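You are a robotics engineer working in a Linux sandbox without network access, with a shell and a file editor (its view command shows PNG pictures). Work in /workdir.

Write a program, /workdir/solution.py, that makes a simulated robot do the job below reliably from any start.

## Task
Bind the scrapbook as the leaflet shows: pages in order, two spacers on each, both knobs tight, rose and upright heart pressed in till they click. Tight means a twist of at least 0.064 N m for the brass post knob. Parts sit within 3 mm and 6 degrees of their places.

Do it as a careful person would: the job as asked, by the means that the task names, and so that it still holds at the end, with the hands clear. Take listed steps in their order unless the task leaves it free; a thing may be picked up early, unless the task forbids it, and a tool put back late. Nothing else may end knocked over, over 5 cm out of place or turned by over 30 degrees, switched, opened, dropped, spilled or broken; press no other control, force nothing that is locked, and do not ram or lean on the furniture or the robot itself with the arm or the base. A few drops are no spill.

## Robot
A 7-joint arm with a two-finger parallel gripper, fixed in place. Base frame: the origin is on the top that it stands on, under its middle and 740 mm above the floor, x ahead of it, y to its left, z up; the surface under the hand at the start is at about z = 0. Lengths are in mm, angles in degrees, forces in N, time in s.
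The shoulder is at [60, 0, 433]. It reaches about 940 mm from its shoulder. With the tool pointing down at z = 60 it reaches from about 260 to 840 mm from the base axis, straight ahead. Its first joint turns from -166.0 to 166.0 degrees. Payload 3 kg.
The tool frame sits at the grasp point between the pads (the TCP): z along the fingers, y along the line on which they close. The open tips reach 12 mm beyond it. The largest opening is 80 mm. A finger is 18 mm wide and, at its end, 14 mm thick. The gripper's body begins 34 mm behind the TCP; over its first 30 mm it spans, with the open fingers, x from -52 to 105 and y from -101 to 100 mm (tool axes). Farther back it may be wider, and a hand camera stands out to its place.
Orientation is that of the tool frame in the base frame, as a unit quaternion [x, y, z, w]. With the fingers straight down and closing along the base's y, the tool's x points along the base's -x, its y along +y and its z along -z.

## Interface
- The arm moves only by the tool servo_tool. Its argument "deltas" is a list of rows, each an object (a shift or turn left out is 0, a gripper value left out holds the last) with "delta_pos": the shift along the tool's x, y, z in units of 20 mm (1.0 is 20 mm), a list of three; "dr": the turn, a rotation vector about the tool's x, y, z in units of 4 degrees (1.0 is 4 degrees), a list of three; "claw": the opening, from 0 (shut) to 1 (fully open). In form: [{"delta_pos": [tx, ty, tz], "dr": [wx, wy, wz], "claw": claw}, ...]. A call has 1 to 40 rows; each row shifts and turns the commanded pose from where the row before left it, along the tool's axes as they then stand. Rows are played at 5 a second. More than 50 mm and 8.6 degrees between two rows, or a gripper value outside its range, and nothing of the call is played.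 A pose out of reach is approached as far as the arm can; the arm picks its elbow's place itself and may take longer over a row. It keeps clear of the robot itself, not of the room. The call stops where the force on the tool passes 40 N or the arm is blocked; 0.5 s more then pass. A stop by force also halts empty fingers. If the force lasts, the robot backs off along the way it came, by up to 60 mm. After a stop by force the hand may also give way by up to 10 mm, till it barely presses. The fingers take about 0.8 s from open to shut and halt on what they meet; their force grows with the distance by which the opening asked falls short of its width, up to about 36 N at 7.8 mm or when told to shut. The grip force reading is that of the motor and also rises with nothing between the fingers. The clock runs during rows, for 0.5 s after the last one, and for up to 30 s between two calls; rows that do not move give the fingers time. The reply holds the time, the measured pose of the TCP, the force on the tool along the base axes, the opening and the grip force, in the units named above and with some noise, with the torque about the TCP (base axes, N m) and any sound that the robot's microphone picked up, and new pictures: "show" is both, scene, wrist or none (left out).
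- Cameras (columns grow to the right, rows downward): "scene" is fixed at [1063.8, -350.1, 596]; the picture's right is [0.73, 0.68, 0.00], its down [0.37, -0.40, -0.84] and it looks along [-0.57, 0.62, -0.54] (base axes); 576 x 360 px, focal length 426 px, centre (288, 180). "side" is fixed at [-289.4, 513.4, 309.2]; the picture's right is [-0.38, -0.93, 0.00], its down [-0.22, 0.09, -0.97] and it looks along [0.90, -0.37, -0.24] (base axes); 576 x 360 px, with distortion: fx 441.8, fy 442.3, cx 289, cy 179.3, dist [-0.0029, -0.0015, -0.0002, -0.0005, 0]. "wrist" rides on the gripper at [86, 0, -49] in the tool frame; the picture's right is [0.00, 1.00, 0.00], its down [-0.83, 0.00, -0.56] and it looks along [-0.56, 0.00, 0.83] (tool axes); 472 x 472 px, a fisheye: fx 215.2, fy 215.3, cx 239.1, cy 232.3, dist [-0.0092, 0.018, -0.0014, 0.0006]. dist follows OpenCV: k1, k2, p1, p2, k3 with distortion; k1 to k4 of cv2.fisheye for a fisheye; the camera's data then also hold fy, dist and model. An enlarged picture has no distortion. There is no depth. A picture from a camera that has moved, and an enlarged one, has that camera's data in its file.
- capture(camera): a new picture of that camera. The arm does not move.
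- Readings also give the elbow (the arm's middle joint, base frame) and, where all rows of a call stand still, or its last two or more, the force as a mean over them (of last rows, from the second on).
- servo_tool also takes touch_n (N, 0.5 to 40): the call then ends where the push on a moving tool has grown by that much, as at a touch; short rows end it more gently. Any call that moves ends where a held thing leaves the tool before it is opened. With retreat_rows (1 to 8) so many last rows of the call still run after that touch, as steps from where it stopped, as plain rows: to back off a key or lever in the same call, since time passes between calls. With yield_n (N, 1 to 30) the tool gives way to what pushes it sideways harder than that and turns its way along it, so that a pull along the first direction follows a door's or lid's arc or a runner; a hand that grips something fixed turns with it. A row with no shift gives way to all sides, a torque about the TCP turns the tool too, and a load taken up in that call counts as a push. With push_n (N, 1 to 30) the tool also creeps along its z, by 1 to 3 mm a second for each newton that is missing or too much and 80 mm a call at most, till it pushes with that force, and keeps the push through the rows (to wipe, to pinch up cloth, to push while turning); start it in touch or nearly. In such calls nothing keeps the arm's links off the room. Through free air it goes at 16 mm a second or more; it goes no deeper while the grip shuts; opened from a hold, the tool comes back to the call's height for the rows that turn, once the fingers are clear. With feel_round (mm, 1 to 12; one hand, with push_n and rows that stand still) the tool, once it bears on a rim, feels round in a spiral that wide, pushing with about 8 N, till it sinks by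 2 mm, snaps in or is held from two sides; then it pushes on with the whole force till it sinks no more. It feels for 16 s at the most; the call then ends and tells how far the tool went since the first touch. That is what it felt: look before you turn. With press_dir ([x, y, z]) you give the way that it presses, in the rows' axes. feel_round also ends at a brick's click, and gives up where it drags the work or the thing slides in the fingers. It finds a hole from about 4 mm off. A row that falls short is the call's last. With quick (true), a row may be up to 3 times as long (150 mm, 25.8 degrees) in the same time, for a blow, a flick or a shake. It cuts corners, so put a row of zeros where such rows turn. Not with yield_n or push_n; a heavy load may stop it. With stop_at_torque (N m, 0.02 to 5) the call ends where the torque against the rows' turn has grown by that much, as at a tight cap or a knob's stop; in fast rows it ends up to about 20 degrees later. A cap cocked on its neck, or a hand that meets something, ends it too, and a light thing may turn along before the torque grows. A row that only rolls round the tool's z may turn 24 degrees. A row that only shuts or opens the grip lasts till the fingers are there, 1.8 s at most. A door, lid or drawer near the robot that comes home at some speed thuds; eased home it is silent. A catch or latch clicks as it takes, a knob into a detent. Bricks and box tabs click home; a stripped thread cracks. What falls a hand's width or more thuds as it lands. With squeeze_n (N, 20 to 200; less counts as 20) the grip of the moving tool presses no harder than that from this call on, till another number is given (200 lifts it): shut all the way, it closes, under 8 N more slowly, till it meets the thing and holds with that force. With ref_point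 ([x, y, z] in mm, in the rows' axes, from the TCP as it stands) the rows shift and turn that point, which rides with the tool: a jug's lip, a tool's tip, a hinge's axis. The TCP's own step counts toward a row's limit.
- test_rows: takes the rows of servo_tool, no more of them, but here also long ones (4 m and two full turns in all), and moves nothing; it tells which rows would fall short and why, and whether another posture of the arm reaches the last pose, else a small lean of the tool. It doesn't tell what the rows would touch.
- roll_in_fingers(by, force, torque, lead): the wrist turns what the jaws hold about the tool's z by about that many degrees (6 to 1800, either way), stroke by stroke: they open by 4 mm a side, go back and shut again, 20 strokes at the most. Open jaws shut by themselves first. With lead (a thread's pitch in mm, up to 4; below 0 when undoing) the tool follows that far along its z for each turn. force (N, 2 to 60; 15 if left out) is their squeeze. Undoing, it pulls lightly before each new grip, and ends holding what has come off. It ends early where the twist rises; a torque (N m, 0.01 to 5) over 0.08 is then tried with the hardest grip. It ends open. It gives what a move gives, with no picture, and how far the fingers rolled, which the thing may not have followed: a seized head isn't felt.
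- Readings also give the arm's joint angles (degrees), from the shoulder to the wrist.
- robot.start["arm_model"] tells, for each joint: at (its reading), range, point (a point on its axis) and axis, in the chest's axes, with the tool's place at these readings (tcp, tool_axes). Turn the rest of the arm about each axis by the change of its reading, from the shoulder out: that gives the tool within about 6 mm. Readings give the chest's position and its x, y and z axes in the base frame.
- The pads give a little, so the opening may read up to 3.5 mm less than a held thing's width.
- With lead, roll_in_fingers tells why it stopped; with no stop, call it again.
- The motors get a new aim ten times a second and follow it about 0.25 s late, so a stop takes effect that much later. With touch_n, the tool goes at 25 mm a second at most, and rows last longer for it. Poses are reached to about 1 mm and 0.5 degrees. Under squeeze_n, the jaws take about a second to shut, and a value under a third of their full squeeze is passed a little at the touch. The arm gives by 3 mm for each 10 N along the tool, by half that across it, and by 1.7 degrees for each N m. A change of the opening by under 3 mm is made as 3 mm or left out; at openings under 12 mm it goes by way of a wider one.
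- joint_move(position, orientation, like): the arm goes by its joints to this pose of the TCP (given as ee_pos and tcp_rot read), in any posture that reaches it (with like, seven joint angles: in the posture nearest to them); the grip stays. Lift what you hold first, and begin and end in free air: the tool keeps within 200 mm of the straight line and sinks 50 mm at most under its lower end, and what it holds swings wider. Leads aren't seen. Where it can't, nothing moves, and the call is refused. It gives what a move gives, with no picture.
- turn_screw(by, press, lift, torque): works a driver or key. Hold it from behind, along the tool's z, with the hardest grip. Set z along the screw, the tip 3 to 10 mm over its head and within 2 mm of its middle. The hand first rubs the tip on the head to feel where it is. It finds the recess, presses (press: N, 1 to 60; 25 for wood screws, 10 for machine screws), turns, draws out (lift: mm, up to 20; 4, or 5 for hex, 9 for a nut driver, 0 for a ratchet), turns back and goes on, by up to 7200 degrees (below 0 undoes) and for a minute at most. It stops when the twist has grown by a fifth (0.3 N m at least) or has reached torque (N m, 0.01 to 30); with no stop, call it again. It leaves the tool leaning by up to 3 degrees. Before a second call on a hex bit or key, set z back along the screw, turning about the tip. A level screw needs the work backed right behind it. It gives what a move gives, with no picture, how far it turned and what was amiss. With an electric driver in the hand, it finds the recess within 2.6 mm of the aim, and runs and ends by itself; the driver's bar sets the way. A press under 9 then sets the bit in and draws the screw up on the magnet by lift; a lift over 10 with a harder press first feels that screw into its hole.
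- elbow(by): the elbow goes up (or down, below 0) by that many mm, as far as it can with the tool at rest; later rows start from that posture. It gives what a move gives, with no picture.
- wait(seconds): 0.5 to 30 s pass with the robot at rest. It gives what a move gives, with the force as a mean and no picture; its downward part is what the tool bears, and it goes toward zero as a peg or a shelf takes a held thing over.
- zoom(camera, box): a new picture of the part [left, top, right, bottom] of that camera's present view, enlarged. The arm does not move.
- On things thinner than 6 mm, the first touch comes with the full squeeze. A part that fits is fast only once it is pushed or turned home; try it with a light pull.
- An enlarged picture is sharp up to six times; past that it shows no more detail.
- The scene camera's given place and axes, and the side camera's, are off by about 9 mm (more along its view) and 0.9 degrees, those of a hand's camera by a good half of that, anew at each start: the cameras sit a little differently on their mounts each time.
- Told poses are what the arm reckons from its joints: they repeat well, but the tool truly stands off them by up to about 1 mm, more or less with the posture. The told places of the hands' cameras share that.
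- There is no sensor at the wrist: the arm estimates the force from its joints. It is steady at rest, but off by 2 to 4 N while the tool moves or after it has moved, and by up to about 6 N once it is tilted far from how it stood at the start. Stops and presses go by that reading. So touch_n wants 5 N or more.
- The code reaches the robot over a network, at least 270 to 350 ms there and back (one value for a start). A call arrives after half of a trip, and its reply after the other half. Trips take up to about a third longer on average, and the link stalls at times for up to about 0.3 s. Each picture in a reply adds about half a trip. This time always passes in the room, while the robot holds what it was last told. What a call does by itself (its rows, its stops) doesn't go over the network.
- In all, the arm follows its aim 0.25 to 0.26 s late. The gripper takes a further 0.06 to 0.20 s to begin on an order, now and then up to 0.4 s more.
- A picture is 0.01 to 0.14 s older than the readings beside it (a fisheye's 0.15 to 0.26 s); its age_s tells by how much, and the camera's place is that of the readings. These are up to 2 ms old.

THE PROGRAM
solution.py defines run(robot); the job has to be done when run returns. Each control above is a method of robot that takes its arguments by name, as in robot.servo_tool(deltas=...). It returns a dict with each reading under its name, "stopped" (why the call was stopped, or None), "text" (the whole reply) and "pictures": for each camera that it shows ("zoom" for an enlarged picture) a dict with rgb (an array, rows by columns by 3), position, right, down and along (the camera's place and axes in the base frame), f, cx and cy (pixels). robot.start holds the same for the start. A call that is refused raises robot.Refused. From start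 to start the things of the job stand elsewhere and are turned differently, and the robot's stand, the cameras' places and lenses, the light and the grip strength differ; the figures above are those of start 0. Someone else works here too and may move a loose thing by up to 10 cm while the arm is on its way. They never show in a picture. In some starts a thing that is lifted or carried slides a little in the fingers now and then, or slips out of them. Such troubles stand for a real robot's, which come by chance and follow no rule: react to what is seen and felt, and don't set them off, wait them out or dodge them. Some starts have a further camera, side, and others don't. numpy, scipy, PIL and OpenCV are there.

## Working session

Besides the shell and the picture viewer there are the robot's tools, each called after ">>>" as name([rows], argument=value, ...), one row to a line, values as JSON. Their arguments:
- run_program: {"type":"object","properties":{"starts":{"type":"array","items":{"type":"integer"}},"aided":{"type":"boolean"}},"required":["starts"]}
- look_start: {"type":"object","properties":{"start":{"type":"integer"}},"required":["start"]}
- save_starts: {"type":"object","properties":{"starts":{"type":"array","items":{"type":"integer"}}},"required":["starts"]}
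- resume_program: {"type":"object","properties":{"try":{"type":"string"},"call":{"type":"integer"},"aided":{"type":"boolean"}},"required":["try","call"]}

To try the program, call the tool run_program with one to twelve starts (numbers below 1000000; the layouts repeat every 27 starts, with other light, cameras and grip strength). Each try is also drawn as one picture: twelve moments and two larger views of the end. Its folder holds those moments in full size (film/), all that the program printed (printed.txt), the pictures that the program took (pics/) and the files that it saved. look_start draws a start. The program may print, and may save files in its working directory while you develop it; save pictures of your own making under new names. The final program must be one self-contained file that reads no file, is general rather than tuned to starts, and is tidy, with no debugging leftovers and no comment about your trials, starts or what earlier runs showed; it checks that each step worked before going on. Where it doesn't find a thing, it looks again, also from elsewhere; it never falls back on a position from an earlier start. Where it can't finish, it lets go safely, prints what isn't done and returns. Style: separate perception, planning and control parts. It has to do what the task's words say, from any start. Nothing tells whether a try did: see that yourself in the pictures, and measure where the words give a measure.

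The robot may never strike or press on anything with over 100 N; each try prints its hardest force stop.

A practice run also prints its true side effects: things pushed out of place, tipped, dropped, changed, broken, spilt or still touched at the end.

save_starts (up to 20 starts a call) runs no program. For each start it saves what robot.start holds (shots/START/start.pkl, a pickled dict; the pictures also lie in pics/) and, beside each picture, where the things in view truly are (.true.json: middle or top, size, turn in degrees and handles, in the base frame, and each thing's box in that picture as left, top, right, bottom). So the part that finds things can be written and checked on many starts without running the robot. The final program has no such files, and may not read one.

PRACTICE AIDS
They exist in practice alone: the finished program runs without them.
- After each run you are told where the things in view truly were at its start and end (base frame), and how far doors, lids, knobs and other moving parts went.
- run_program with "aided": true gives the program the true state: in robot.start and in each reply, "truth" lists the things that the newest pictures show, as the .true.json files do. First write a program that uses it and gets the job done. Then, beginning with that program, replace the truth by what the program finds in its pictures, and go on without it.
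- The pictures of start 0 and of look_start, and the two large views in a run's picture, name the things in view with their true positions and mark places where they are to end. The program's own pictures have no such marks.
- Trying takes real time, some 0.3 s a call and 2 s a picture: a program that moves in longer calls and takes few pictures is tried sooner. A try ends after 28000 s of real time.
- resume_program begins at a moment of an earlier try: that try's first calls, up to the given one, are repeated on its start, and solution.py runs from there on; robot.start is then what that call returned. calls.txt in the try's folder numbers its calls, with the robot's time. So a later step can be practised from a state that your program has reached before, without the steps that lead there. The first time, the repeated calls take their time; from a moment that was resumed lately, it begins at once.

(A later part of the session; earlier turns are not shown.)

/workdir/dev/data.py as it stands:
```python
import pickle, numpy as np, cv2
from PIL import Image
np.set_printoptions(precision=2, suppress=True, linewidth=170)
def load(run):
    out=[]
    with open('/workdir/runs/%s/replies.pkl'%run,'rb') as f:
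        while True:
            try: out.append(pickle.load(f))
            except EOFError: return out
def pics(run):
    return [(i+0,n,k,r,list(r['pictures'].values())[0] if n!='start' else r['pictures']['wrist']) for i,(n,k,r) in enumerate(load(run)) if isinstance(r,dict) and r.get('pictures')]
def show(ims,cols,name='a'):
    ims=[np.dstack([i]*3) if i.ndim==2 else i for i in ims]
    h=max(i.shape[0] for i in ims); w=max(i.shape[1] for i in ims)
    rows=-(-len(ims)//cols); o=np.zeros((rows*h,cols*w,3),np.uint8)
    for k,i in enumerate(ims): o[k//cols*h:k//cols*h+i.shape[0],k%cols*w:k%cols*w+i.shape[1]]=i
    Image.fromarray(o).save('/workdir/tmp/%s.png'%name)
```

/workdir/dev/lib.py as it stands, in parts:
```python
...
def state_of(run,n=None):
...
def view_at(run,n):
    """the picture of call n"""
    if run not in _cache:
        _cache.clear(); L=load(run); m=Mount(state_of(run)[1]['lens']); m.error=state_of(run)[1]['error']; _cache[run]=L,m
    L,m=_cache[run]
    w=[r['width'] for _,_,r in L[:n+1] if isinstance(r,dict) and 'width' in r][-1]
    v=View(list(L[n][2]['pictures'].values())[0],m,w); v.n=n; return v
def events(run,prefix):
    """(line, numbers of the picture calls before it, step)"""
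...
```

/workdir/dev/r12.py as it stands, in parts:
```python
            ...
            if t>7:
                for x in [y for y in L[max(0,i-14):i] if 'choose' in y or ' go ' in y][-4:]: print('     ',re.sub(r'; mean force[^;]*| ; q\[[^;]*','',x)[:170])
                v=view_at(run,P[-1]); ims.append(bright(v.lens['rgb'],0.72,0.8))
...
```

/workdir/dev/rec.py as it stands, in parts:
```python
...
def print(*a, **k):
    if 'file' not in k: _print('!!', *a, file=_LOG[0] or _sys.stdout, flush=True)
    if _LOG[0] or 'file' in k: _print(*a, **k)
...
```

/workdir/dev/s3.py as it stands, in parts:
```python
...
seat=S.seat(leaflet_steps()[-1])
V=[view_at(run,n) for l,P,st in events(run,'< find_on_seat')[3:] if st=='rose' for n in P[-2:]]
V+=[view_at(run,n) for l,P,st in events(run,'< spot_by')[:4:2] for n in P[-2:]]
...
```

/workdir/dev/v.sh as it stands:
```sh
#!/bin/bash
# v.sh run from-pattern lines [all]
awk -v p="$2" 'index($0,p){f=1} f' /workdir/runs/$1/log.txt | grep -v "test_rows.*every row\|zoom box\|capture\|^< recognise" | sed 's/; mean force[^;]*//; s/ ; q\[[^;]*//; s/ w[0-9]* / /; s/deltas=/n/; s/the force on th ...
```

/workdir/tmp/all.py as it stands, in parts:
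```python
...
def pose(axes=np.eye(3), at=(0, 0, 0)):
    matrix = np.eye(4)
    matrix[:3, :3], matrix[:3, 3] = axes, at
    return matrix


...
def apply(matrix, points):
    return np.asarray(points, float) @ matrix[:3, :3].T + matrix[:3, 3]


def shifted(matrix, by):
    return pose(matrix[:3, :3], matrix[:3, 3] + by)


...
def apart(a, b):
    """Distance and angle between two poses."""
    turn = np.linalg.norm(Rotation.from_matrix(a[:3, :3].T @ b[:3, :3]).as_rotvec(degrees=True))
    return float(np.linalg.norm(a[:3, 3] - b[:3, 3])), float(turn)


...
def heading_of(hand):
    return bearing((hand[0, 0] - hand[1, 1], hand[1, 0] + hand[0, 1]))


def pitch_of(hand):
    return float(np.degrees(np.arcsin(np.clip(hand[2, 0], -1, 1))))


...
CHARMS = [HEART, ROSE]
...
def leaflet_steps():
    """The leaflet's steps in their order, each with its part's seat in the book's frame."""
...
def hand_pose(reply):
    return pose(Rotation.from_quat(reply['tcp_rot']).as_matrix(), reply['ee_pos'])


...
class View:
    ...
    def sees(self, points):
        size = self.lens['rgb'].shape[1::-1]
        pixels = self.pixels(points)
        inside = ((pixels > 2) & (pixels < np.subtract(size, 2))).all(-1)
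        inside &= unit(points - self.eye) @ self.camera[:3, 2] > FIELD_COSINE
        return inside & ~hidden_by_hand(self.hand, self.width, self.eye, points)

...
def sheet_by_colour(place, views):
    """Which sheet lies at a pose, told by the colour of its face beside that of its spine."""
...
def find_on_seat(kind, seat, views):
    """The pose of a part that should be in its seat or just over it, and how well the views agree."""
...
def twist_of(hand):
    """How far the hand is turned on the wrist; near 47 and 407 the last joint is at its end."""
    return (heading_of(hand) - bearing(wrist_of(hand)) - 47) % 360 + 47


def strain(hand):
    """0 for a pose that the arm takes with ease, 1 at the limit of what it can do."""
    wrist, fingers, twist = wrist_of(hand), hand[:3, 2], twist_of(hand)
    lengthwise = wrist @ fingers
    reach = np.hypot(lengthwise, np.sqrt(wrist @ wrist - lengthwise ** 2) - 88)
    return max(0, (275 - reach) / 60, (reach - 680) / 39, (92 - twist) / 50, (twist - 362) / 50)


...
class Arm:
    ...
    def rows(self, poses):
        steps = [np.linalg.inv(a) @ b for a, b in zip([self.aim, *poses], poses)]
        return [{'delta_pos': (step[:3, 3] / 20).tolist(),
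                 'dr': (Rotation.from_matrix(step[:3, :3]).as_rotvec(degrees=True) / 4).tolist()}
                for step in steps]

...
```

View /workdir/runs/018_start1/film.png

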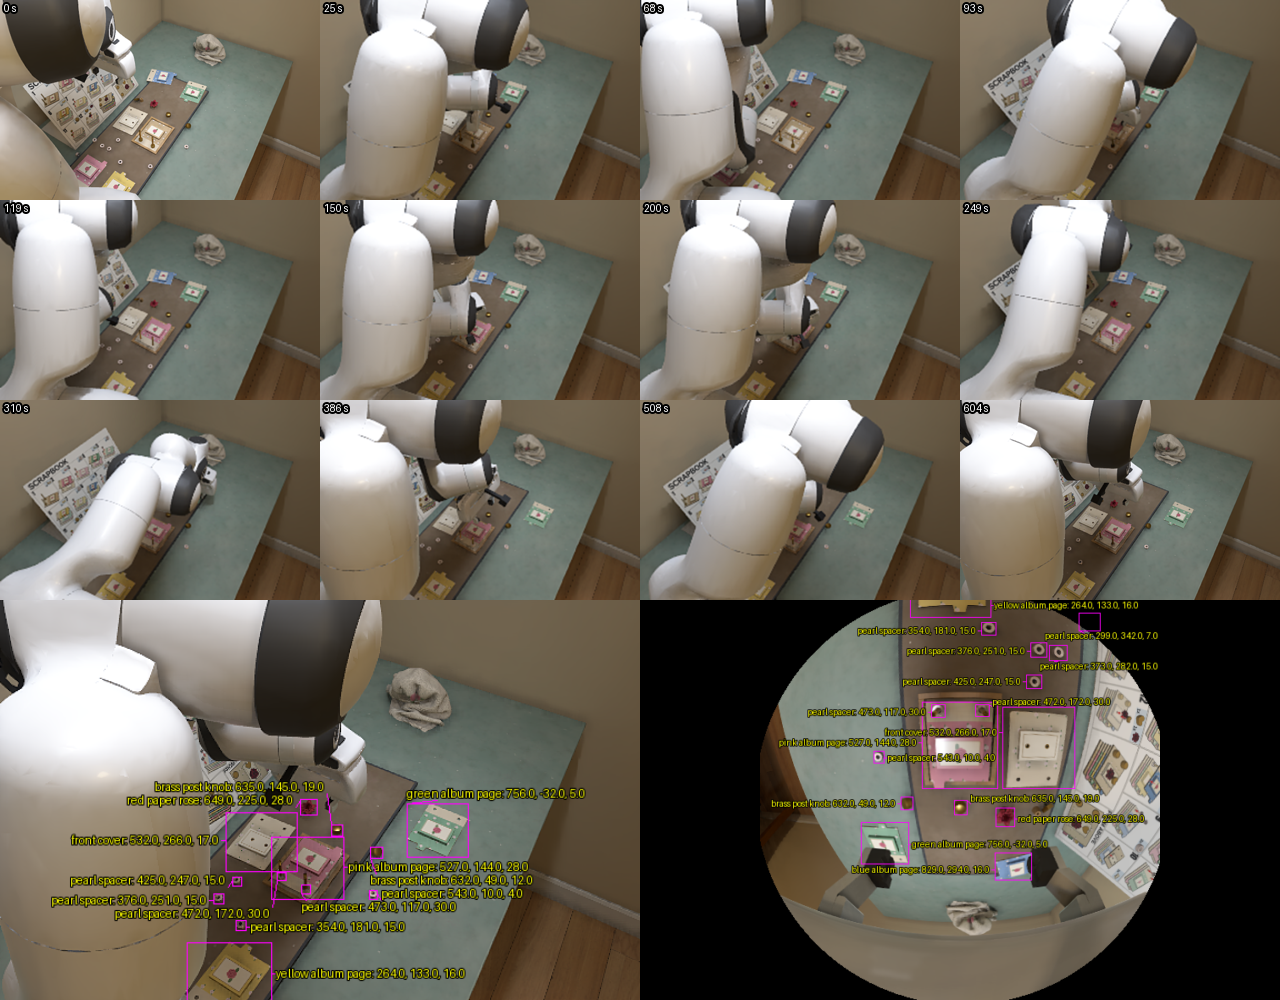

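```bash
cd /workdir && cat > dev/s6.py <<'E'
from lib import *
steps=leaflet_steps(); names=[s.name for s in steps]
for run in sys.argv[1:]:
    out={'sheet+':[],'sheet-':[],'spacer+':[],'spacer-':[],'knob+':[],'knob-':[]}
    S,d=state_of(run); last={}
    for l,P,st in events(run,'< find_on_seat'): last[st]=P[-1]
    for st,n in last.items():
        i=names.index(st); v=view_at(run,n); k=steps[i].kind
        if k in CHARMS: continue
        def test(j,tag):
            kind=steps[j].kind
            if kind in CHARMS: return
            seat=S.book@steps[j].seat
            if not v.sees(apply(seat,kind.middle)[None])[0]: return
            p,s=find_on_seat(kind,seat,[v])
            t='%.2f'%s
            if kind.sheet: t+=('' if sheet_by_colour(p,[v]) is kind else 'X')
            out[('sheet' if kind.sheet else kind.name)+tag].append(t)
        test(i,'+')
        for j in range(i+1,min(i+4,len(steps))):
            if k.sheet or j==i+1: test(j,'-')
    print(run); 
    for k,v in out.items(): print('  ',k,' '.join(v))
E
python dev/s6.py 018_start2 018_start3 018_start9 014_start0 014_start6 2>&1 | cut -c1-150
```

```text
018_start2
   sheet+ 0.80 0.82 0.81 0.83 0.78
   sheet- 0.36X 0.37X 0.33X 0.24
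   spacer+ 0.65 0.69 0.66 0.69 0.68 0.73 0.64 0.78
   spacer- 0.18 0.18 0.21 0.15 0.22 0.16 0.30 0.21
   knob+ 0.88 0.86
   knob- 0.10 0.16
018_start3
   sheet+ 0.87 0.85 0.82 0.82 0.84
   sheet- 0.38X 0.41X 0.32X 0.24X 0.27
   spacer+ 0.55 0.60 0.63 0.52 0.63 0.65 0.71 0.68
   spacer- 0.36 0.28 0.26 0.24 0.28 0.23 0.22 0.24
   knob+ 0.90 0.85
   knob- 0.15 0.11
018_start9
   sheet+ 0.79 0.83 0.86 0.77 0.74
   sheet- 0.32X 0.34X 0.46X 0.23X
   spacer+ 0.57 0.58 0.56 0.52 0.61 0.60 0.65 0.53
   spacer- 0.24 0.26 0.21 0.22 0.22 0.20 0.20 0.22
   knob+ 0.84 0.90
   knob- 0.15 0.09
014_start0
   sheet+ 0.74 0.84 0.82 0.84 0.74
   sheet- 0.40X 0.41X 0.44X 0.36X
   spacer+ 0.60 0.56 0.60 0.49 0.73 0.74 0.62 0.56
   spacer- 0.20 0.22 0.29 0.26 0.25 0.24 0.27 0.30
   knob+ 0.86 0.86
   knob- 0.16 0.11
014_start6
   sheet+ 0.82 0.74 0.82 0.84
   sheet- 0.34X 0.37X 0.34X 0.28X
   spacer+ 0.60 0.61 0.55 0.58 0.63 0.62 0.63
   spacer- 0.30 0.31 0.24 0.28 0.30 0.28 0.32 0.30
   knob+ 
   knob- 
```

```bash
cd /workdir && W=180 dev/v.sh 018_start9 "======== upper knob" 60 | grep -v "take_stock\|> survey\|> recover"; W=180 dev/v.sh 018_start3 "======== upper spacer on the yellow" 14;  W=220 dev/v.sh 018_start3 "======== rose" 24
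```

```text
> do ======== upper knob (call 539)
< is_there True knob [822.8, 225.2, 10.9] t24.8 y32.8 [0.77, 0.64] 
  #546 test_rows n21 would fall short: row 4, 5, 6, 18, 19, 20, 21 (row 4: the arm is stretched; short by 2.0 mm and 15.0 degrees; another posture of the arm reaches the last pose)
  #547 test_rows n21 would fall short: row 4, 5, 6, 7, 18, 19, 20, 21 (row 4: the arm is stretched; short by 2.0 mm and 11.0 degrees; another posture of the arm reaches the last po
  #548 test_rows n22 would fall short: row 19, 20, 21, 22 (row 19: joint 6 at its end (1 is at the shoulder); short by 50.0 mm and 5.0 degrees; another posture of the arm reaches t
  #549 test_rows n22 would fall short: row 19, 20, 21, 22 (row 19: joint 6 at its end (1 is at the shoulder); short by 26.0 mm and 3.0 degrees; another posture of the arm reaches t
  #550 test_rows n22 would fall short: row 19, 20, 21, 22 (row 19: joint 6 at its end (1 is at the shoulder); short by 21.0 mm and 2.0 degrees; another posture of the arm reaches t
  #551 test_rows n21 would fall short: row 4, 5, 6, 18, 19, 20, 21 (row 4: the arm is stretched; short by 2.0 mm and 15.0 degrees; another posture of the arm reaches the last pose)
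  #552 test_rows n21 would fall short: row 4, 5, 6, 18, 19, 20, 21 (row 4: the arm is stretched; short by 3.0 mm and 13.0 degrees; another posture of the arm reaches the last pose)
  #553 test_rows n22 would fall short: row 4, 5, 6, 19, 20, 21, 22 (row 4: the arm is stretched; short by 3.0 mm and 16.0 degrees; another posture of the arm reaches the last pose)
  #554 test_rows n21 would fall short: row 4, 5, 6, 7, 18, 19, 20, 21 (row 4: the arm is stretched; short by 3.0 mm and 8.0 degrees; another posture of the arm reaches the last pos
  #555 test_rows n21 would fall short: row 4, 5, 6, 7, 18, 19, 20, 21 (row 4: the arm is stretched; short by 3.0 mm and 9.0 degrees; another posture of the arm reaches the last pos
!! upper knob: no way was found to take the knob
< is_there True knob [822.8, 225.3, 10.7] t24.4 y-13.3 [0.78, 0.68] 
  #572 test_rows n21 would fall short: row 3, 4, 5, 6, 18, 19, 20, 21 (row 3: the arm is stretched; short by 2.0 mm and 4.0 degrees; another posture of the arm reaches the last pos
  #573 test_rows n21 would fall short: row 4, 5, 6, 18, 19, 20, 21 (row 4: the arm is stretched; short by 4.0 mm and 16.0 degrees; another posture of the arm reaches the last pose)
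  #574 test_rows n22 would fall short: row 19, 20, 21, 22 (row 19: joint 6 at its end (1 is at the shoulder); short by 51.0 mm and 5.0 degrees; another posture of the arm reaches t
  #575 test_rows n21 would fall short: row 18, 19, 20, 21 (row 18: joint 6 at its end (1 is at the shoulder); short by 25.0 mm and 3.0 degrees; another posture of the arm reaches t
  #576 test_rows n21 would fall short: row 18, 19, 20, 21 (row 18: joint 6 at its end (1 is at the shoulder); short by 21.0 mm and 2.0 degrees; another posture of the arm reaches t
  #577 test_rows n21 would fall short: row 3, 4, 5, 6, 18, 19, 20, 21 (row 3: the arm is stretched; short by 1.0 mm and 4.0 degrees; another posture of the arm reaches the last pos
  #578 test_rows n21 would fall short: row 3, 4, 5, 6, 18, 19, 20, 21 (row 3: the arm is stretched; short by 1.0 mm and 3.0 degrees; another posture of the arm reaches the last pos
  #579 test_rows n21 would fall short: row 4, 5, 6, 18, 19, 20, 21 (row 4: the arm is stretched; short by 3.0 mm and 15.0 degrees; another posture of the arm reaches the last pose)
  #580 test_rows n21 would fall short: row 4, 5, 6, 18, 19, 20, 21 (row 4: the arm is stretched; short by 4.0 mm and 16.0 degrees; another posture of the arm reaches the last pose)
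  #581 test_rows n21 would fall short: row 4, 5, 6, 7, 19, 20, 21 (row 4: the arm is stretched; short by 3.0 mm and 12.0 degrees; another posture of the arm reaches the last pose)
!! upper knob: no way was found to take the knob
< is_there True knob [822.6, 225.3, 10.8] t24.5 y-5.3 [0.76, 0.68] 
  #607 test_rows n21 would fall short: row 4, 5, 6, 18, 19, 20, 21 (row 4: the arm is stretched; short by 3.0 mm and 16.0 degrees; another posture of the arm reaches the last pose)
  #608 test_rows n21 would fall short: row 4, 5, 6, 7, 18, 19, 20, 21 (row 4: the arm is stretched; short by 3.0 mm and 11.0 degrees; another posture of the arm reaches the last po
  #609 test_rows n22 would fall short: row 19, 20, 21, 22 (row 19: joint 6 at its end (1 is at the shoulder); short by 52.0 mm and 5.0 degrees; another posture of the arm reaches t
  #610 test_rows n22 would fall short: row 19, 20, 21, 22 (row 19: joint 6 at its end (1 is at the shoulder); short by 21.0 mm and 2.0 degrees; another posture of the arm reaches t
  #611 test_rows n21 would fall short: row 4, 5, 6 (row 4: the arm is stretched; short by 3.0 mm and 15.0 degrees; another posture of the arm reaches the last pose)
  #612 test_rows n21 would fall short: row 4, 5, 6, 18, 19, 20, 21 (row 4: the arm is stretched; short by 2.0 mm and 14.0 degrees; another posture of the arm reaches the last pose)
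  #613 test_rows n22 would fall short: row 19, 20, 21, 22 (row 19: joint 6 at its end (1 is at the shoulder); short by 26.0 mm and 3.0 degrees; another posture of the arm reaches t
  #614 test_rows n21 would fall short: row 4, 5, 6, 18, 19, 20, 21 (row 4: the arm is stretched; short by 3.0 mm and 8.0 degrees; another posture of the arm reaches the last pose)
  #615 test_rows n21 would fall short: row 4, 5, 6, 7, 18, 19, 20, 21 (row 4: the arm is stretched; short by 3.0 mm and 9.0 degrees; another posture of the arm reaches the last pos
  #616 test_rows n21 would fall short: row 4, 5, 6, 7, 19, 20, 21 (row 4: the arm is stretched; short by 3.0 mm and 8.0 degrees; another posture of the arm reaches the last pose)
!! upper knob: no way was found to take the knob
< is_there True knob [822.6, 225.4, 11.1] t24.7 y-13.9 [0.76, 0.63] 
  #633 test_rows n21 would fall short: row 4, 5, 6, 18, 19, 20, 21 (row 4: the arm is stretched; short by 3.0 mm and 15.0 degrees; another posture of the arm reaches the last pose)
  #634 test_rows n22 would fall short: row 19, 20, 21, 22 (row 19: joint 6 at its end (1 is at the shoulder); short by 50.0 mm and 5.0 degrees; another posture of the arm reaches t
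  #635 test_rows n22 would fall short: row 19, 20, 21, 22 (row 19: joint 6 at its end (1 is at the shoulder); short by 26.0 mm and 3.0 degrees; another posture of the arm reaches t
  #636 test_rows n22 would fall short: row 19, 20, 21, 22 (row 19: joint 6 at its end (1 is at the shoulder); short by 21.0 mm and 2.0 degrees; another posture of the arm reaches t
  #637 test_rows n21 would fall short: row 4, 5, 6, 18, 19, 20, 21 (row 4: the arm is stretched; short by 3.0 mm and 16.0 degrees; another posture of the arm reaches the last pose)
  #638 test_rows n22 would fall short: row 18, 19, 20, 21, 22 (row 18: joint 6 at its end (1 is at the shoulder); short by 33.0 mm and 3.0 degrees; another posture of the arm reach
  #639 test_rows n21 would fall short: row 4, 5, 6, 7, 18, 19, 20, 21 (row 4: the arm is stretched; short by 2.0 mm and 11.0 degrees; another posture of the arm reaches the last po
  #640 test_rows n21 would fall short: row 4, 5, 6, 7, 18, 19, 20, 21 (row 4: the arm is stretched; short by 3.0 mm and 8.0 degrees; another posture of the arm reaches the last pos
  #641 test_rows n22 would fall short: row 19, 20, 21, 22 (row 19: joint 6 at its end (1 is at the shoulder); short by 50.0 mm and 5.0 degrees; another posture of the arm reaches t
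  #642 test_rows n21 would fall short: row 4, 5, 6, 18, 19, 20, 21 (row 4: the arm is stretched; short by 2.0 mm and 15.0 degrees; another posture of the arm reaches the last pose)
!! upper knob: no way was found to take the knob
> do ======== upper spacer on the yellow page (call 298)
< choose_pick cost 0.7 [0.0, -0.0, 9.2] [0.0, -0.0] grasp [427.9, 163.9, 24.8] h-9 p-0 tw327 drop [521.6, 121.9, 59.6] h-15 p0 tw330 
!! upper spacer on the yellow page: the fingers did not close on the spacer
> recover 
> survey 
< take_stock leaflet [48.5, 216.4, -10.8] t0.3 y0.1 blue page [865, 216, 18] t0; front cover [582, 219, 20] t0; rose [679, 178, 29] 2.3; knob [698, 109, 21] 2.4; knob [756, 211, 21
< is_there True spacer [461.8, 234.1, 15.6] t0.0 y114.3 [0.63, 0.72] 
< choose_pick cost 0.7 [0.0, -0.0, 9.2] [0.0, -0.0] grasp [461.8, 234.1, 24.8] h-51 p-0 tw279 drop [521.6, 121.9, 59.6] h-60 p0 tw285 
< measure_hold [-0.19, 0.21, 9.0] [-0.8, -0.4] 0.80 (expected [-0.17, 0.0, 9.06] [-0.0, -0.1]) turn 0.9 
< measure_hold [-0.22, 0.19, 9.03] [-1.0, -0.3] 0.82 (expected [-0.19, 0.21, 9.0] [-0.8, -0.4]) turn 0.4 
> insert [521.9, 121.7, 59.5] h-60 p-1 tw286
< insert True depth 30.4 left 0.4 
< find_on_seat [0.3, 0.1, 0.6] t0.8 y-1.7 0.63 
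> do ======== lower spacer on the yellow page (call 366)
> do ======== rose (call 683)
< sight_cover [0.8, -0.6, 53.8] t0.0 y-0.6 0.64 
!! rose: a move fell short
> recover 
> survey 
< take_stock leaflet [48.8, 216.5, -11.0] t0.1 y-0.0 rose [679, 175, 29] 2.3 (2.8s)
< sight_cover [0.8, -0.3, 53.4] t0.0 y-0.5 0.68 
< is_there True rose [678.6, 177.4, 20.0] t23.5 y94.6 [0.89, 0.78] 
< choose_pick cost 1.9 [2.15, -0.0, 9.95] [7.0, -0.0] grasp [678.0, 178.4, 30.2] h180 p-16 tw160 drop [584.1, 78.4, 90.0] h120 p7 tw114 
< measure_hold [2.61, -0.3, 10.66] [7.8, -0.8] 0.87 (expected [2.6, 0.03, 9.98] [7.2, -0.3]) turn 1.5 
< sight_cover [1.0, -0.5, 53.6] t0.0 y-0.5 0.59 
< measure_hold [2.61, -0.17, 10.63] [8.2, -0.8] 0.76 (expected [2.61, -0.3, 10.66] [7.8, -0.8]) turn 0.9 
> insert [585.6, 78.1, 90.5] h130 p8 tw124
< insert True depth 4.2 left 0.1 
< find_on_seat [-0.9, 0.2, 2.8] t1.8 y46.2 0.83 
< is_there True rose [581.7, 81.3, 79.6] t1.8 y45.9 [0.86, 0.8] 
> press 
  #750 go n13 touch_n=5 t1377.1 ; [581.6, 81.4, 104.8] ; F[-2.2, 0.3, 1.3] ; w0.0; heard: snap ; stopped in row 11: TOUCH
< find_on_seat [-0.6, -0.1, 1.5] t1.1 y45.8 0.83 
< is_there True rose [582.1, 81.0, 78.3] t1.1 y45.5 [0.85, 0.81] 
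!! The scrapbook is bound.
END
```

```bash
cd /workdir && W=200 dev/v.sh 018_start9 "======== upper knob" 600 | grep -v "take_stock\|> survey\|> recover\|test_rows" | head -50; W=250 dev/v.sh 018_start3 "======== upper spacer on the yellow" 14 all;  W=260 dev/v.sh 018_start3 "======== rose" 8 all
```

```text
> do ======== upper knob (call 539)
< is_there True knob [822.8, 225.2, 10.9] t24.8 y32.8 [0.77, 0.64] 
!! upper knob: no way was found to take the knob
< is_there True knob [822.8, 225.3, 10.7] t24.4 y-13.3 [0.78, 0.68] 
!! upper knob: no way was found to take the knob
< is_there True knob [822.6, 225.3, 10.8] t24.5 y-5.3 [0.76, 0.68] 
!! upper knob: no way was found to take the knob
< is_there True knob [822.6, 225.4, 11.1] t24.7 y-13.9 [0.76, 0.63] 
!! upper knob: no way was found to take the knob
< is_there True knob [822.7, 225.6, 10.7] t24.4 y-57.0 [0.78, 0.67] 
!! upper knob: no way was found to take the knob
< is_there True knob [822.8, 225.4, 10.8] t24.5 y-36.5 [0.75, 0.67] 
!! upper knob: no way was found to take the knob
< is_there True knob [822.6, 225.6, 11.1] t24.8 y34.9 [0.77, 0.63] 
< choose_pick cost 5.2 [-1.56, -0.0, 6.61] [46.0, -0.0] grasp [821.6, 225.5, 17.8] h7 p21 tw350 drop [523.8, -73.5, 15.3] h-30 p38 tw332 (1.2s)
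< measure_hold [-1.47, -0.12, 7.08] [44.9, 0.4] 0.87 (expected [-1.55, -0.0, 6.48] [45.9, 0.0]) turn 1.1 
> put_down 
< is_there True knob [524.3, -74.3, 7.8] t0.0 y-41.8 [0.77, 0.86] 
< choose_pick cost 0.2 [0.0, -0.0, 6.0] [0.0, -0.0] grasp [524.3, -74.3, 13.8] h-12 p0 tw357 drop [422.5, 172.9, 82.5] h-15 p0 tw320 
< measure_hold [-0.22, 0.02, 5.69] [-0.5, -0.2] 0.80 (expected [-0.14, -0.0, 6.02] [0.1, 0.1]) turn 0.7 
< measure_hold [-0.29, -0.01, 5.72] [-0.5, 0.1] 0.81 (expected [-0.22, 0.02, 5.69] [-0.5, -0.2]) turn 0.5 
> insert [422.8, 172.7, 82.2] h-29 p-0 tw305
  #777 go n11 touch_n=6 t1143.9 ; [422.2, 172.8, 88.7] ; F[-2.1, -2.3, 4.0] ; w20.5; stopped in row 7: TOUCH
< insert True depth 2.3 left 6.1 
  #778 roll_in_fingers by=1800 force=15 torque=0.14 lead=1.0 t1206.9 ; [421.9, 173.4, 85.3] ; F[-1.0, -0.9, 1.2] ; w32.5; fingers rolled: 1170.0 ; strokes: 7
  #779 roll_in_fingers by=1800 force=15 torque=0.14 lead=1.0 t1266.5 ; [421.7, 173.2, 83.3] ; F[0.3, -1.5, 1.5] ; w32.5; fingers rolled: 900.0 ; strokes: 6
  #780 roll_in_fingers by=1800 force=15 torque=0.14 lead=1.0 t1290.7 ; [422.1, 172.8, 82.9] ; F[-0.9, 0.0, 2.3] ; w32.9; fingers rolled: 101.0 ; strokes: 3 ; stopped: the twist at the wrist rose to th
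< find_on_seat [-0.1, -0.1, -0.2] t0.1 y-1.9 0.84 
> do ======== lower knob (call 784)
< is_there True heart [666.5, 269.2, 17.0] t41.6 y20.6 [0.8, 0.61] 
< is_there True knob [598.6, 159.9, 19.2] t0.0 y27.2 [0.72, 0.71] 
< choose_pick cost 2.8 [0.0, -0.0, 7.5] [0.0, -0.0] grasp [598.6, 159.9, 26.7] h-138 p-0 tw206 drop [422.7, 116.9, 84.0] h-135 p0 tw207 
< measure_hold [-0.29, 0.06, 6.89] [-1.4, 0.1] 0.77 (expected [-0.19, 0.0, 6.66] [-0.4, -0.1]) turn 1.1 
< measure_hold [-0.39, 0.05, 6.94] [-1.3, -0.1] 0.75 (expected [-0.29, 0.06, 6.89] [-1.4, 0.1]) turn 0.3 
> insert [422.3, 116.5, 83.4] h-135 p-1 tw207
  #822 go n11 touch_n=6 t1355.5 ; [421.7, 116.4, 89.9] ; F[-0.3, -1.8, 0.7] ; w20.5; stopped in row 8: TOUCH
< insert True depth 2.0 left 6.4 
  #823 roll_in_fingers by=1800 force=15 torque=0.14 lead=1.0 t1417.5 ; [420.5, 117.0, 86.7] ; F[0.3, -1.2, 0.8] ; w32.5; fingers rolled: 1080.0 ; strokes: 7
  #824 roll_in_fingers by=1800 force=15 torque=0.14 lead=1.0 t1477.5 ; [421.4, 116.6, 84.2] ; F[1.5, -1.4, 0.7] ; w32.5; fingers rolled: 900.0 ; strokes: 6
  #825 roll_in_fingers by=1800 force=15 torque=0.14 lead=1.0 t1509.7 ; [421.4, 116.4, 82.5] ; F[0.3, 0.0, 0.7] ; w32.9; fingers rolled: 184.0 ; strokes: 4 ; stopped: the twist at the wrist rose to the
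< find_on_seat [0.1, -0.0, 0.6] t0.8 y-0.4 0.90 
> do ======== heart (call 829)
< sight_cover [0.5, -0.3, 53.5] t0.0 y0.3 0.66 
< choose_pick cost 3.4 [6.77, -0.0, 10.9] [-31.0, -0.0] grasp [663.5, 277.0, 26.6] h-70 p10 tw262 drop [482.9, 166.3, 91.7] h-89 p-31 tw263 
< measure_hold [6.75, 0.01, 10.82] [-33.6, -0.2] 0.82 (expected [6.78, 0.0, 11.11] [-31.1, 0.0]) turn 2.5 
< sight_cover [0.3, -0.0, 53.5] t0.0 y0.6 0.58 
< measure_hold [6.68, -0.02, 10.68] [-33.8, 0.1] 0.73 (expected [6.75, 0.01, 10.82] [-33.6, -0.2]) turn 0.3 
> insert [482.6, 166.4, 91.8] h-89 p-34 tw264
< insert True depth 4.4 left 0.6 
< find_on_seat [-0.0, -1.3, 1.5] t1.7 y0.1 0.83 
> do ======== upper spacer on the yellow page (call 298)
  #300 go n10 t443.5 ; [352.5, 174.3, 109.9] ; F[-1.8, -0.6, 0.4] ; w80.1
  #303 go n5 t446.2 ; [428.2, 164.0, 68.8] ; F[-2.5, 1.1, 1.1] ; w80.1
< choose_pick cost 0.7 [0.0, -0.0, 9.2] [0.0, -0.0] grasp [427.9, 163.9, 24.8] h-9 p-0 tw327 drop [521.6, 121.9, 59.6] h-15 p0 tw330 
  #307 go n3 t449.3 ; [428.0, 163.9, 64.3] ; F[-3.3, -0.2, 1.0] ; w24.0
  #308 go n4 touch_n=8 t451.6 ; [428.2, 164.2, 36.2] ; F[-4.1, 0.1, 1.4] ; w24.0
  #309 go n2 t452.9 ; [428.2, 163.9, 36.2] ; F[-4.3, 0.2, 1.0] ; w24.0
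  #310 go n2 t454.1 ; [428.1, 165.7, 37.0] ; F[-4.1, -0.4, 0.7] ; w24.0
  #311 go n2 t455.4 ; [428.8, 164.2, 36.8] ; F[-2.8, -0.8, 0.0] ; w24.0
  #312 go n2 t456.6 ; [427.8, 164.9, 36.8] ; F[-2.4, -0.9, 0.7] ; w24.0
  #313 go n6 touch_n=8 t458.7 ; [427.8, 164.1, 24.6] ; F[-2.4, -0.7, 3.4] ; w24.0
  #314 go n2 t459.9 ; [428.5, 164.8, 24.7] ; F[-2.5, -0.5, 2.9] ; w24.0
  #315 go n2 squeeze_n=200 t461.5 ; [428.4, 164.9, 24.7] ; F[-2.4, -0.4, 2.9] ; w0.0
  #316 go n2 t463.2 ; [428.4, 164.8, 24.7] ; F[-2.5, -0.4, 2.9] ; w24.0
> do ======== rose (call 683)
  #685 go n6 t1287.7 ; [601.5, 21.7, 184.3] ; F[-0.5, -1.6, 2.1] ; w80.1
  #688 go n5 t1290.4 ; [582.3, 93.2, 149.0] ; F[-1.6, -1.1, 2.5] ; w80.1
< sight_cover [0.8, -0.6, 53.8] t0.0 y-0.6 0.64 
  #691 go n8 t1293.7 ; [740.4, 135.0, 116.2] ; F[-0.8, -0.6, 0.8] ; w80.1
  #694 go n5 t1296.4 ; [677.8, 178.6, 74.8] ; F[-0.8, -0.1, 1.9] ; w80.1
!! rose: a move fell short
> recover 
```

```bash
cd /workdir && cat > dev/s7.py <<'E'
from lib import *
L=load('018_start9')
print({k:(v if k!='joints' else '') for k,v in L[0][2]['arm_model'].items()} if isinstance(L[0][2]['arm_model'],dict) else '')
for j in L[0][2]['arm_model']['joints']: print(j)
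def final(i):
    r=[x[2] for x in L[:i] if isinstance(x[2],dict) and 'ee_pos' in x[2]][-1]; p=hand_pose(r); out=[]
    for d in L[i][1]['deltas']:
        p=p@pose(Rotation.from_rotvec(np.array(d['dr'])*4,degrees=True).as_matrix(),np.array(d['delta_pos'])*20); out.append(p)
    return out
def h(p): return '%s h%.0f p%.0f tw%.0f s%.2f'%(p[:3,3].round(),heading_of(p),pitch_of(p),twist_of(p),strain(p))
for i in range(546,556):
    P=final(i); k=int(np.argmin([p[2,3] for p in P[:9]])); print(i,h(P[k]),'|',h(P[-1]),L[i][2]['text'][:110].replace('\n',' '))
E
python dev/s7.py; grep "#69[2-5] " runs/018_start3/log.txt | cut -c1-300
```

```text
{'at': [28.43, -6.62, -38.92, 147.09, -6.66, 38.31, -5.14], 'range': [[-164.0, 164.0], [-99.0, 99.0], [-164.0, 164.0], [6.0, 174.0], [-164.0, 164.0], [-33.0, 179.0], [-209.0, 119.0]], 'point': [[60.0, 0.0, 0.0], [60.0, 0.0, 0.0], [28.0, -17.3, 313.9], [108.7, -32.6, 321.3], [408.8, -68.6, 70.5], [408.8, -68.6, 70.5], [496.4, -76.3, -36.5]], 'axis': [[0.0, 0.0, 1.0], [-0.4761, 0.8794, 0.0], [-0.1014, -0.0549, 0.9933], [0.1784, 0.9813, 0.0724], [0.6169, -0.0542, -0.7852], [0.0883, 0.9961, 0.0006], [-0.0008, 0.0007, -1.0]], 'slides': [False, False, False, False, False, False, False], 'tcp': [496.3, -76.2, -136.5], 'tool_axes': [[-1.0, -0.0014, 0.0008], [-0.0014, 1.0, 0.0007], [-0.0008, 0.0007, -1.0]]}
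  #692 w2727 zoom box=[151, 44, 333, 226] 1.71 times; it has an f, cx and cy of its own
  #693 w2728 test_rows deltas=4 every row is in reach
  #694 w2729 go deltas=5 t1296.4 ; [677.8, 178.6, 74.8] ; F[-0.8, -0.1, 1.9] ; mean force: [-0.72, 0.68, 1.79] ; w80.1 ; q[21.6, 49.8, -5.4, 100.6, 7.4, 30.3, 31.6]
  #695 w2730 go deltas=5 t1298.2 ; [677.5, 178.6, 104.5] ; F[-0.7, 0.1, 0.5] ; w80.1 ; q[21.9, 45.9, -5.8, 102.5, 7.1, 32.4, 31.8]Traceback (most recent call last):
  File "/workdir/dev/s7.py", line 4, in <module>
    for j in L[0][2]['arm_model']['joints']: print(j)
             ~~~~~~~~~~~~~~~~~~~~^^^^^^^^^^
KeyError: 'joints'
```

```bash
cd /workdir && sed -i '3,4d' dev/s7.py && cat >> dev/s7.py <<'E'
L=load('018_start3')
for i in (691,694,695):
    P=final(i); print(i,[h(p) for p in P[-5:]],'->',h(hand_pose(L[i][2])))
print(L[694][2]['text'])
E
python dev/s7.py; cat src/a_head.py | sed -n 95,160p
```

```text
546 [815. 217.  62.] h-132 p-12 tw214 s0.14 | [525. -74.  19.] h-30 p39 tw331 s0.00 would fall short: row 4, 5, 6, 18, 19, 20, 21 (row 4: the arm is stretched; short by 2.0 mm and 15.0 degrees; 
547 [815. 217.  62.] h-132 p-13 tw214 s0.12 | [525. -74.  18.] h-30 p38 tw332 s0.00 would fall short: row 4, 5, 6, 7, 18, 19, 20, 21 (row 4: the arm is stretched; short by 2.0 mm and 11.0 degree
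548 [815. 217.  62.] h-132 p-13 tw213 s0.11 | [525. -74.  19.] h-30 p39 tw331 s0.00 would fall short: row 19, 20, 21, 22 (row 19: joint 6 at its end (1 is at the shoulder); short by 50.0 mm and 
549 [815. 217.  62.] h-132 p-13 tw213 s0.08 | [523. -73.  16.] h-30 p38 tw331 s0.00 would fall short: row 19, 20, 21, 22 (row 19: joint 6 at its end (1 is at the shoulder); short by 26.0 mm and 
550 [815. 217.  62.] h-132 p-13 tw213 s0.09 | [525. -74.  18.] h-30 p38 tw332 s0.00 would fall short: row 19, 20, 21, 22 (row 19: joint 6 at its end (1 is at the shoulder); short by 21.0 mm and 
551 [815. 217.  62.] h-132 p-12 tw214 s0.14 | [524. -74.  20.] h-30 p39 tw331 s0.00 would fall short: row 4, 5, 6, 18, 19, 20, 21 (row 4: the arm is stretched; short by 2.0 mm and 15.0 degrees; 
552 [814. 217.  62.] h-132 p-12 tw214 s0.14 | [522. -73.  18.] h-30 p39 tw331 s0.00 would fall short: row 4, 5, 6, 18, 19, 20, 21 (row 4: the arm is stretched; short by 3.0 mm and 13.0 degrees; 
553 [814. 217.  62.] h-133 p-12 tw213 s0.15 | [524. -74.  21.] h-30 p40 tw331 s0.00 would fall short: row 4, 5, 6, 19, 20, 21, 22 (row 4: the arm is stretched; short by 3.0 mm and 16.0 degrees; 
554 [815. 217.  62.] h-132 p-13 tw214 s0.11 | [523. -73.  17.] h-30 p38 tw331 s0.00 would fall short: row 4, 5, 6, 7, 18, 19, 20, 21 (row 4: the arm is stretched; short by 3.0 mm and 8.0 degrees
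555 [815. 217.  62.] h-132 p-13 tw214 s0.12 | [525. -74.  19.] h-30 p38 tw332 s0.00 would fall short: row 4, 5, 6, 7, 18, 19, 20, 21 (row 4: the arm is stretched; short by 3.0 mm and 9.0 degrees
691 ['[688. 120. 126.] h132 p0 tw121 s0.00', '[714. 128. 121.] h139 p0 tw127 s0.00', '[741. 135. 115.] h145 p0 tw134 s0.00', '[741. 135. 115.] h145 p0 tw134 s0.00', '[741. 135. 115.] h145 p0 tw134 s0.00'] -> [740. 135. 116.] h145 p0 tw134 s0.00
694 ['[720. 151. 103.] h150 p0 tw137 s0.00', '[699. 165.  89.] h155 p0 tw141 s0.00', '[678. 179.  75.] h160 p0 tw144 s0.00', '[678. 179.  75.] h160 p0 tw144 s0.00', '[678. 179.  75.] h160 p0 tw144 s0.00'] -> [678. 179.  75.] h160 p0 tw144 s0.00
695 ['[678. 179.  79.] h160 p0 tw144 s0.00', '[678. 179.  83.] h160 p0 tw144 s0.00', '[678. 179.  94.] h160 p0 tw144 s0.00', '[678. 179. 105.] h160 p0 tw144 s0.00', '[678. 179. 105.] h160 p0 tw144 s0.00'] -> [678. 179. 104.] h160 p0 tw144 s0.00
time: 1296.4
ee_pos: [677.8, 178.6, 74.8]
tcp_rot: [0.173, 0.985, -0.004, -0.002]
wrist_force: [-0.8, -0.1, 1.9]
mean force: [-0.72, 0.68, 1.79]
torque: [0.15, -0.06, -0.01]
width: 80.1
grasp_force: 0.1
joint angles: [21.6, 49.8, -5.4, 100.6, 7.4, 30.3, 31.6]
elbow: [337.0, 100.9, 574.3]
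joints allow a turn about the tool's z of: [110.0, -280.0]
chest position: [-0.0, -0.2, 432.9]
chest axes: [[1.0, 0.0, 0.0], [0.0, 1.0, 0.0], [0.0, 0.0, 1.0]]
def tilt(matrix):
    return angle(matrix[:3, 2], UP)


def yaw(matrix):
    return bearing(matrix[:3, 0])


def apart(a, b):
    """Distance and angle between two poses."""
    turn = np.linalg.norm(Rotation.from_matrix(a[:3, :3].T @ b[:3, :3]).as_rotvec(degrees=True))
    return float(np.linalg.norm(a[:3, 3] - b[:3, 3])), float(turn)


def hand_axes(heading, pitch=0.0):
    """Fingers down, camera side towards the heading; a pitch above 0 lifts the camera side."""
    return spin(UP, heading) @ np.diag([1.0, -1.0, -1.0]) @ spin(Y, pitch)


def heading_of(hand):
    return bearing((hand[0, 0] - hand[1, 1], hand[1, 0] + hand[0, 1]))


def pitch_of(hand):
    return float(np.degrees(np.arcsin(np.clip(hand[2, 0], -1, 1))))


def line(a, b, step, turn_step, turn=None):
    """Poses from a (left out) to b on a straight line; turn says which way round the hand goes."""
    turn = wrap(heading_of(b) - heading_of(a)) if turn is None else turn
    lean = Rotation.from_matrix(spin(UP, -turn) @ b[:3, :3] @ a[:3, :3].T).as_rotvec(degrees=True)
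    shift = b[:3, 3] - a[:3, 3]
    count = int(np.ceil(max(np.linalg.norm(shift) / step,
                            np.hypot(turn, np.linalg.norm(lean)) / turn_step, 1)))
    return [pose(spin(UP, turn * t) @ spin(lean, t) @ a[:3, :3], a[:3, 3] + t * shift)
            for t in np.arange(1, count + 1) / count]


def ring(radius, z, count=24, at=(0.0, 0.0)):
    turn = np.arange(count) * 2 * np.pi / count
    return np.c_[at[0] + radius * np.cos(turn), at[1] + radius * np.sin(turn), np.full(count, z)]


def rectangle(x0, x1, y0, y1, z):
    return np.array([[x0, y0, z], [x1, y0, z], [x1, y1, z], [x0, y1, z]], float)


def lattice(x0, x1, y0, y1, z, step):
    xs, ys = (np.linspace(a, b, int(abs(b - a) / step) + 2) for a, b in ((x0, x1), (y0, y1)))
    return np.array([[x, y, z] for x in xs for y in ys])


def along(corners, step, closed=True):
    """Evenly spread points on a polygon, and the polygon's direction at each."""
    corners = np.vstack([corners, corners[:1]]) if closed else np.asarray(corners, float)
    sides = np.diff(corners, axis=0)
    ends = np.cumsum(np.linalg.norm(sides, axis=1))
    count = max(2, int(ends[-1] / step))
    spots = (np.arange(count) + 0.5) * ends[-1] / count
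    side = np.searchsorted(ends, spots)
    way = unit(sides[side])
    return corners[side + 1] - way * (ends[side] - spots)[:, None], way
```

```bash
cd /workdir && cat > dev/s8.py <<'E'
from lib import *
for run in sys.argv[1:]:
  L=load(run); aim=hand_pose(L[0][2]); out=[]
  S=sorted(int(f.split('_')[-1][:-4]) for f in glob.glob('/workdir/runs/%s/state_*.pkl'%run))
  for i,(n,k,r) in enumerate(L):
    if isinstance(r,dict) and 'ee_pos' in r and n!='start':
        hand=hand_pose(r)
        if n=='servo_tool':
            for d in k['deltas']: aim=aim@pose(Rotation.from_rotvec(np.array(d['dr'])*4,degrees=True).as_matrix(),np.array(d['delta_pos'])*20)
        if n!='servo_tool' or r['stopped'] or 'push_n' in k: aim=hand
        out.append((i,*np.round(apart(aim,hand),1)))
    if i in S:
        d=pickle.load(open('/workdir/runs/%s/state_%d.pkl'%(run,i),'rb')); aim=shifted(d['aim'],-d['offset'])
  a=np.array(out); print(run,np.percentile(a[:,1:],(50,90,99),axis=0).T); print([tuple(map(float,o)) for o in out if o[1]>3 or o[2]>2][:30])
E
python dev/s8.py 018_start3 018_start2;  W=200 dev/v.sh 018_start3 "#670" 16 all
```

```text
  #670 go n5 t1267.0 ; [582.7, 116.8, 134.2] ; F[-0.5, 0.5, 1.0] ; w80.1
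< find_on_seat [-0.0, 0.2, 1.9] t0.8 y-0.7 0.77 
< is_there True heart [582.4, 114.1, 78.7] t0.8 y-0.8 [0.67, 0.87] 
> press 
  #673 go n3 t1269.9 ; [582.9, 114.1, 123.6] ; F[-1.4, 0.2, 2.0] ; w0.0
  #674 go n13 touch_n=5 t1272.9 ; [582.6, 114.0, 98.4] ; F[-0.5, 0.3, 2.3] ; w0.0; stopped in row 9: TOUCH
  #675 go n8 push_n=12 press_dir=[-0.01, -0.0, 1.0] t1275.3 ; [583.0, 114.2, 98.1] ; F[-2.2, 0.9, 9.7] ; w0.0
  #676 go n8 push_n=17 press_dir=[-0.01, -0.0, 1.0] t1277.8 ; [583.3, 114.6, 96.7] ; F[-4.9, 1.0, 17.9] ; w0.0; heard: snap
  #677 go n4 t1279.4 ; [582.7, 114.4, 114.8] ; F[-1.0, 1.1, 0.2] ; w0.0
  #679 go n5 t1281.6 ; [601.5, 43.1, 168.8] ; F[-0.8, 2.1, 0.7] ; w80.1
  #682 go n5 t1284.3 ; [581.6, 116.3, 127.1] ; F[-1.5, -0.2, 0.2] ; w80.1
< find_on_seat [0.3, 0.6, 0.8] t0.2 y-0.4 0.81 
< is_there True heart [582.7, 114.5, 77.6] t0.2 y-0.6 [0.74, 0.89] 
> do ======== rose (call 683)
  #685 go n6 t1287.7 ; [601.5, 21.7, 184.3] ; F[-0.5, -1.6, 2.1] ; w80.1
  #688 go n5 t1290.4 ; [582.3, 93.2, 149.0] ; F[-1.6, -1.1, 2.5] ; w80.1Traceback (most recent call last):
  File "/workdir/dev/s8.py", line 9, in <module>
    for d in k['deltas']: aim=aim@pose(Rotation.from_rotvec(np.array(d['dr'])*4,degrees=True).as_matrix(),np.array(d['delta_pos'])*20)
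                                                                     ~^^^^^^
KeyError: 'dr'
```

```bash
cd /workdir && sed -i "s/d\['dr'\]/d.get('dr',[0,0,0])/" dev/s8.py; python dev/s8.py 018_start3 018_start2
```

```text
018_start3 [[1.   6.5  8.07]
 [0.3  0.5  0.6 ]]
[(148.0, 3.9, 0.3), (149.0, 5.0, 0.4), (150.0, 5.9, 0.2), (151.0, 6.9, 0.3), (152.0, 6.8, 0.3), (153.0, 7.2, 0.3), (157.0, 6.5, 0.6), (160.0, 6.5, 0.3), (161.0, 6.7, 0.5), (162.0, 7.0, 0.3), (163.0, 6.4, 0.2), (164.0, 6.7, 0.4), (165.0, 6.9, 0.3), (167.0, 7.1, 0.2), (168.0, 6.6, 0.2), (169.0, 6.4, 0.3), (171.0, 6.3, 0.2), (677.0, 6.9, 0.2), (679.0, 6.5, 0.6), (682.0, 7.2, 0.6), (685.0, 7.1, 0.6), (688.0, 7.3, 0.6), (691.0, 7.7, 0.3), (694.0, 8.1, 0.5), (695.0, 8.5, 0.5), (697.0, 7.9, 0.2), (700.0, 7.7, 0.5), (703.0, 7.5, 0.6), (706.0, 7.8, 0.5), (709.0, 7.7, 0.4)]
018_start2 [[1.1 2.7 6.8]
 [0.3 0.5 0.6]]
[(138.0, 3.3, 0.4), (550.0, 3.2, 0.4), (559.0, 3.4, 0.3), (563.0, 3.8, 0.1), (571.0, 3.1, 0.4), (605.0, 3.1, 0.3), (635.0, 6.9, 0.1), (637.0, 6.7, 0.2), (640.0, 7.0, 0.0), (643.0, 7.0, 0.1), (646.0, 6.7, 0.0), (649.0, 6.3, 0.1), (652.0, 6.6, 0.1), (656.0, 6.4, 0.2), (657.0, 6.5, 0.2), (658.0, 6.8, 0.3), (659.0, 6.7, 0.5), (660.0, 6.5, 0.5), (661.0, 6.6, 0.2), (662.0, 6.5, 0.2), (666.0, 6.2, 0.3), (670.0, 6.8, 0.2), (671.0, 6.2, 0.3), (672.0, 6.9, 0.2), (673.0, 6.2, 0.2), (674.0, 6.4, 0.3)]
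```

```bash
cd /workdir && awk '/#13[6-9] |#14[0-9] |#15[0-7] |=====/' runs/018_start3/log.txt | sed -n 3,30p | sed 's/; mean force[^;]*//' | cut -c1-230
```

```text
> do ======== lower spacer on the pink page (call 100)
> do ======== green page (call 134)
  #136 w350 go deltas=13 t215.3 ; [807.0, 62.8, 134.3] ; F[-3.4, 0.8, 1.3] ; w79.5 ; q[-18.0, 66.3, 35.0, 68.3, -38.6, 57.0, -93.7]
  #137 w352 zoom box=[130, 19, 350, 240] 1.22 times; it has an f, cx and cy of its own
  #138 w353 test_rows deltas=11 every row is in reach
  #139 w356 go deltas=12 t219.5 ; [832.1, -9.9, 98.6] ; F[-2.8, -0.3, 0.7] ; w79.5 ; q[-17.2, 69.8, 24.9, 63.3, -26.0, 47.4, -31.4]
  #140 w358 zoom box=[134, 131, 348, 345] 1.81 times; it has an f, cx and cy of its own
  #141 w359 test_rows deltas=15 every row is in reach
  #142 w360 test_rows deltas=2 every row is in reach
  #143 w361 go deltas=3 t222.7 ; [838.8, -5.1, 65.3] ; F[-2.1, -0.1, 0.0] ; w73.5 ; q[-14.1, 81.3, 26.6, 44.9, -21.9, 58.1, -37.0]
  #144 w363 zoom box=[104, 134, 364, 394] 1.23 times; it has an f, cx and cy of its own
  #145 w365 go deltas=4 touch_n=8 t225.6 ; [838.1, -4.4, 37.2] ; F[-2.2, 0.5, 0.8] ; w73.5 ; q[-11.9, 87.5, 26.0, 36.8, -21.3, 59.3, -38.6]
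  #146 w366 go deltas=2 t226.8 ; [838.6, -5.1, 36.0] ; F[-2.4, 1.4, 0.4] ; w73.5 ; q[-11.4, 88.4, 26.0, 34.9, -21.1, 60.1, -38.9]
  #147 w370 go deltas=6 touch_n=8 t228.8 ; [836.6, -6.2, 24.2] ; F[-2.4, -0.4, -0.3] ; w73.5 ; q[-6.0, 88.7, 11.0, 32.9, -3.4, 59.1, -43.6]
  #148 w371 go deltas=2 t229.9 ; [836.6, -6.3, 24.1] ; F[-2.5, -0.5, -0.1] ; w73.5 ; q[-6.0, 88.7, 11.0, 33.1, -3.5, 59.0, -43.6] ; out of reach, approached as far as the arm can: row 1 (row 1: the arm is stretched; short by 4.0 m
  #149 w373 go deltas=2 t231.3 ; [837.2, -5.7, 25.3] ; F[-1.7, -0.3, 0.0] ; w73.5 ; q[-5.8, 89.2, 11.0, 32.0, -3.5, 59.5, -43.6]
  #150 w375 go deltas=2 t232.7 ; [837.2, -4.5, 24.1] ; F[-1.1, 0.3, 1.0] ; w73.8 ; q[-5.1, 92.1, 10.8, 26.6, -3.1, 62.1, -43.7]
  #151 w377 go deltas=2 t233.7 ; [837.2, -4.5, 24.2] ; F[-1.1, 0.5, 0.9] ; w73.5 ; q[-5.1, 92.1, 10.8, 26.6, -3.1, 62.1, -43.7] ; out of reach, approached as far as the arm can: row 1 (row 1: the arm is stretched; short by 3.0 mm 
  #152 w383 go deltas=2 squeeze_n=200 t235.8 ; [837.3, -4.5, 24.2] ; F[-1.1, 0.5, 1.0] ; w65.4 ; q[-5.1, 92.1, 10.8, 26.6, -3.1, 62.1, -43.7]
  #153 w388 go deltas=5 t237.8 ; [837.0, -5.3, 72.4] ; F[-2.3, 0.1, -1.8] ; w65.4 ; q[-6.3, 76.7, 8.8, 47.9, -0.6, 56.2, -43.7]
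  #154 w390 zoom box=[111, 196, 371, 456] 0.51 times; it has an f, cx and cy of its own
  #155 w391 test_rows deltas=19 every row is in reach
  #156 w392 test_rows deltas=21 every row is in reach
  #157 w401 go deltas=22 t244.3 ; [581.7, 94.2, 103.1] ; F[-1.2, 0.1, 0.4] ; w65.4 ; q[-22.7, 39.4, 28.1, 125.2, -41.9, 25.3, -141.8]
> do ======== upper spacer on the green page (call 172)
> do ======== lower spacer on the green page (call 228)
> do ======== yellow page (call 263)
> do ======== upper spacer on the yellow page (call 298)
```

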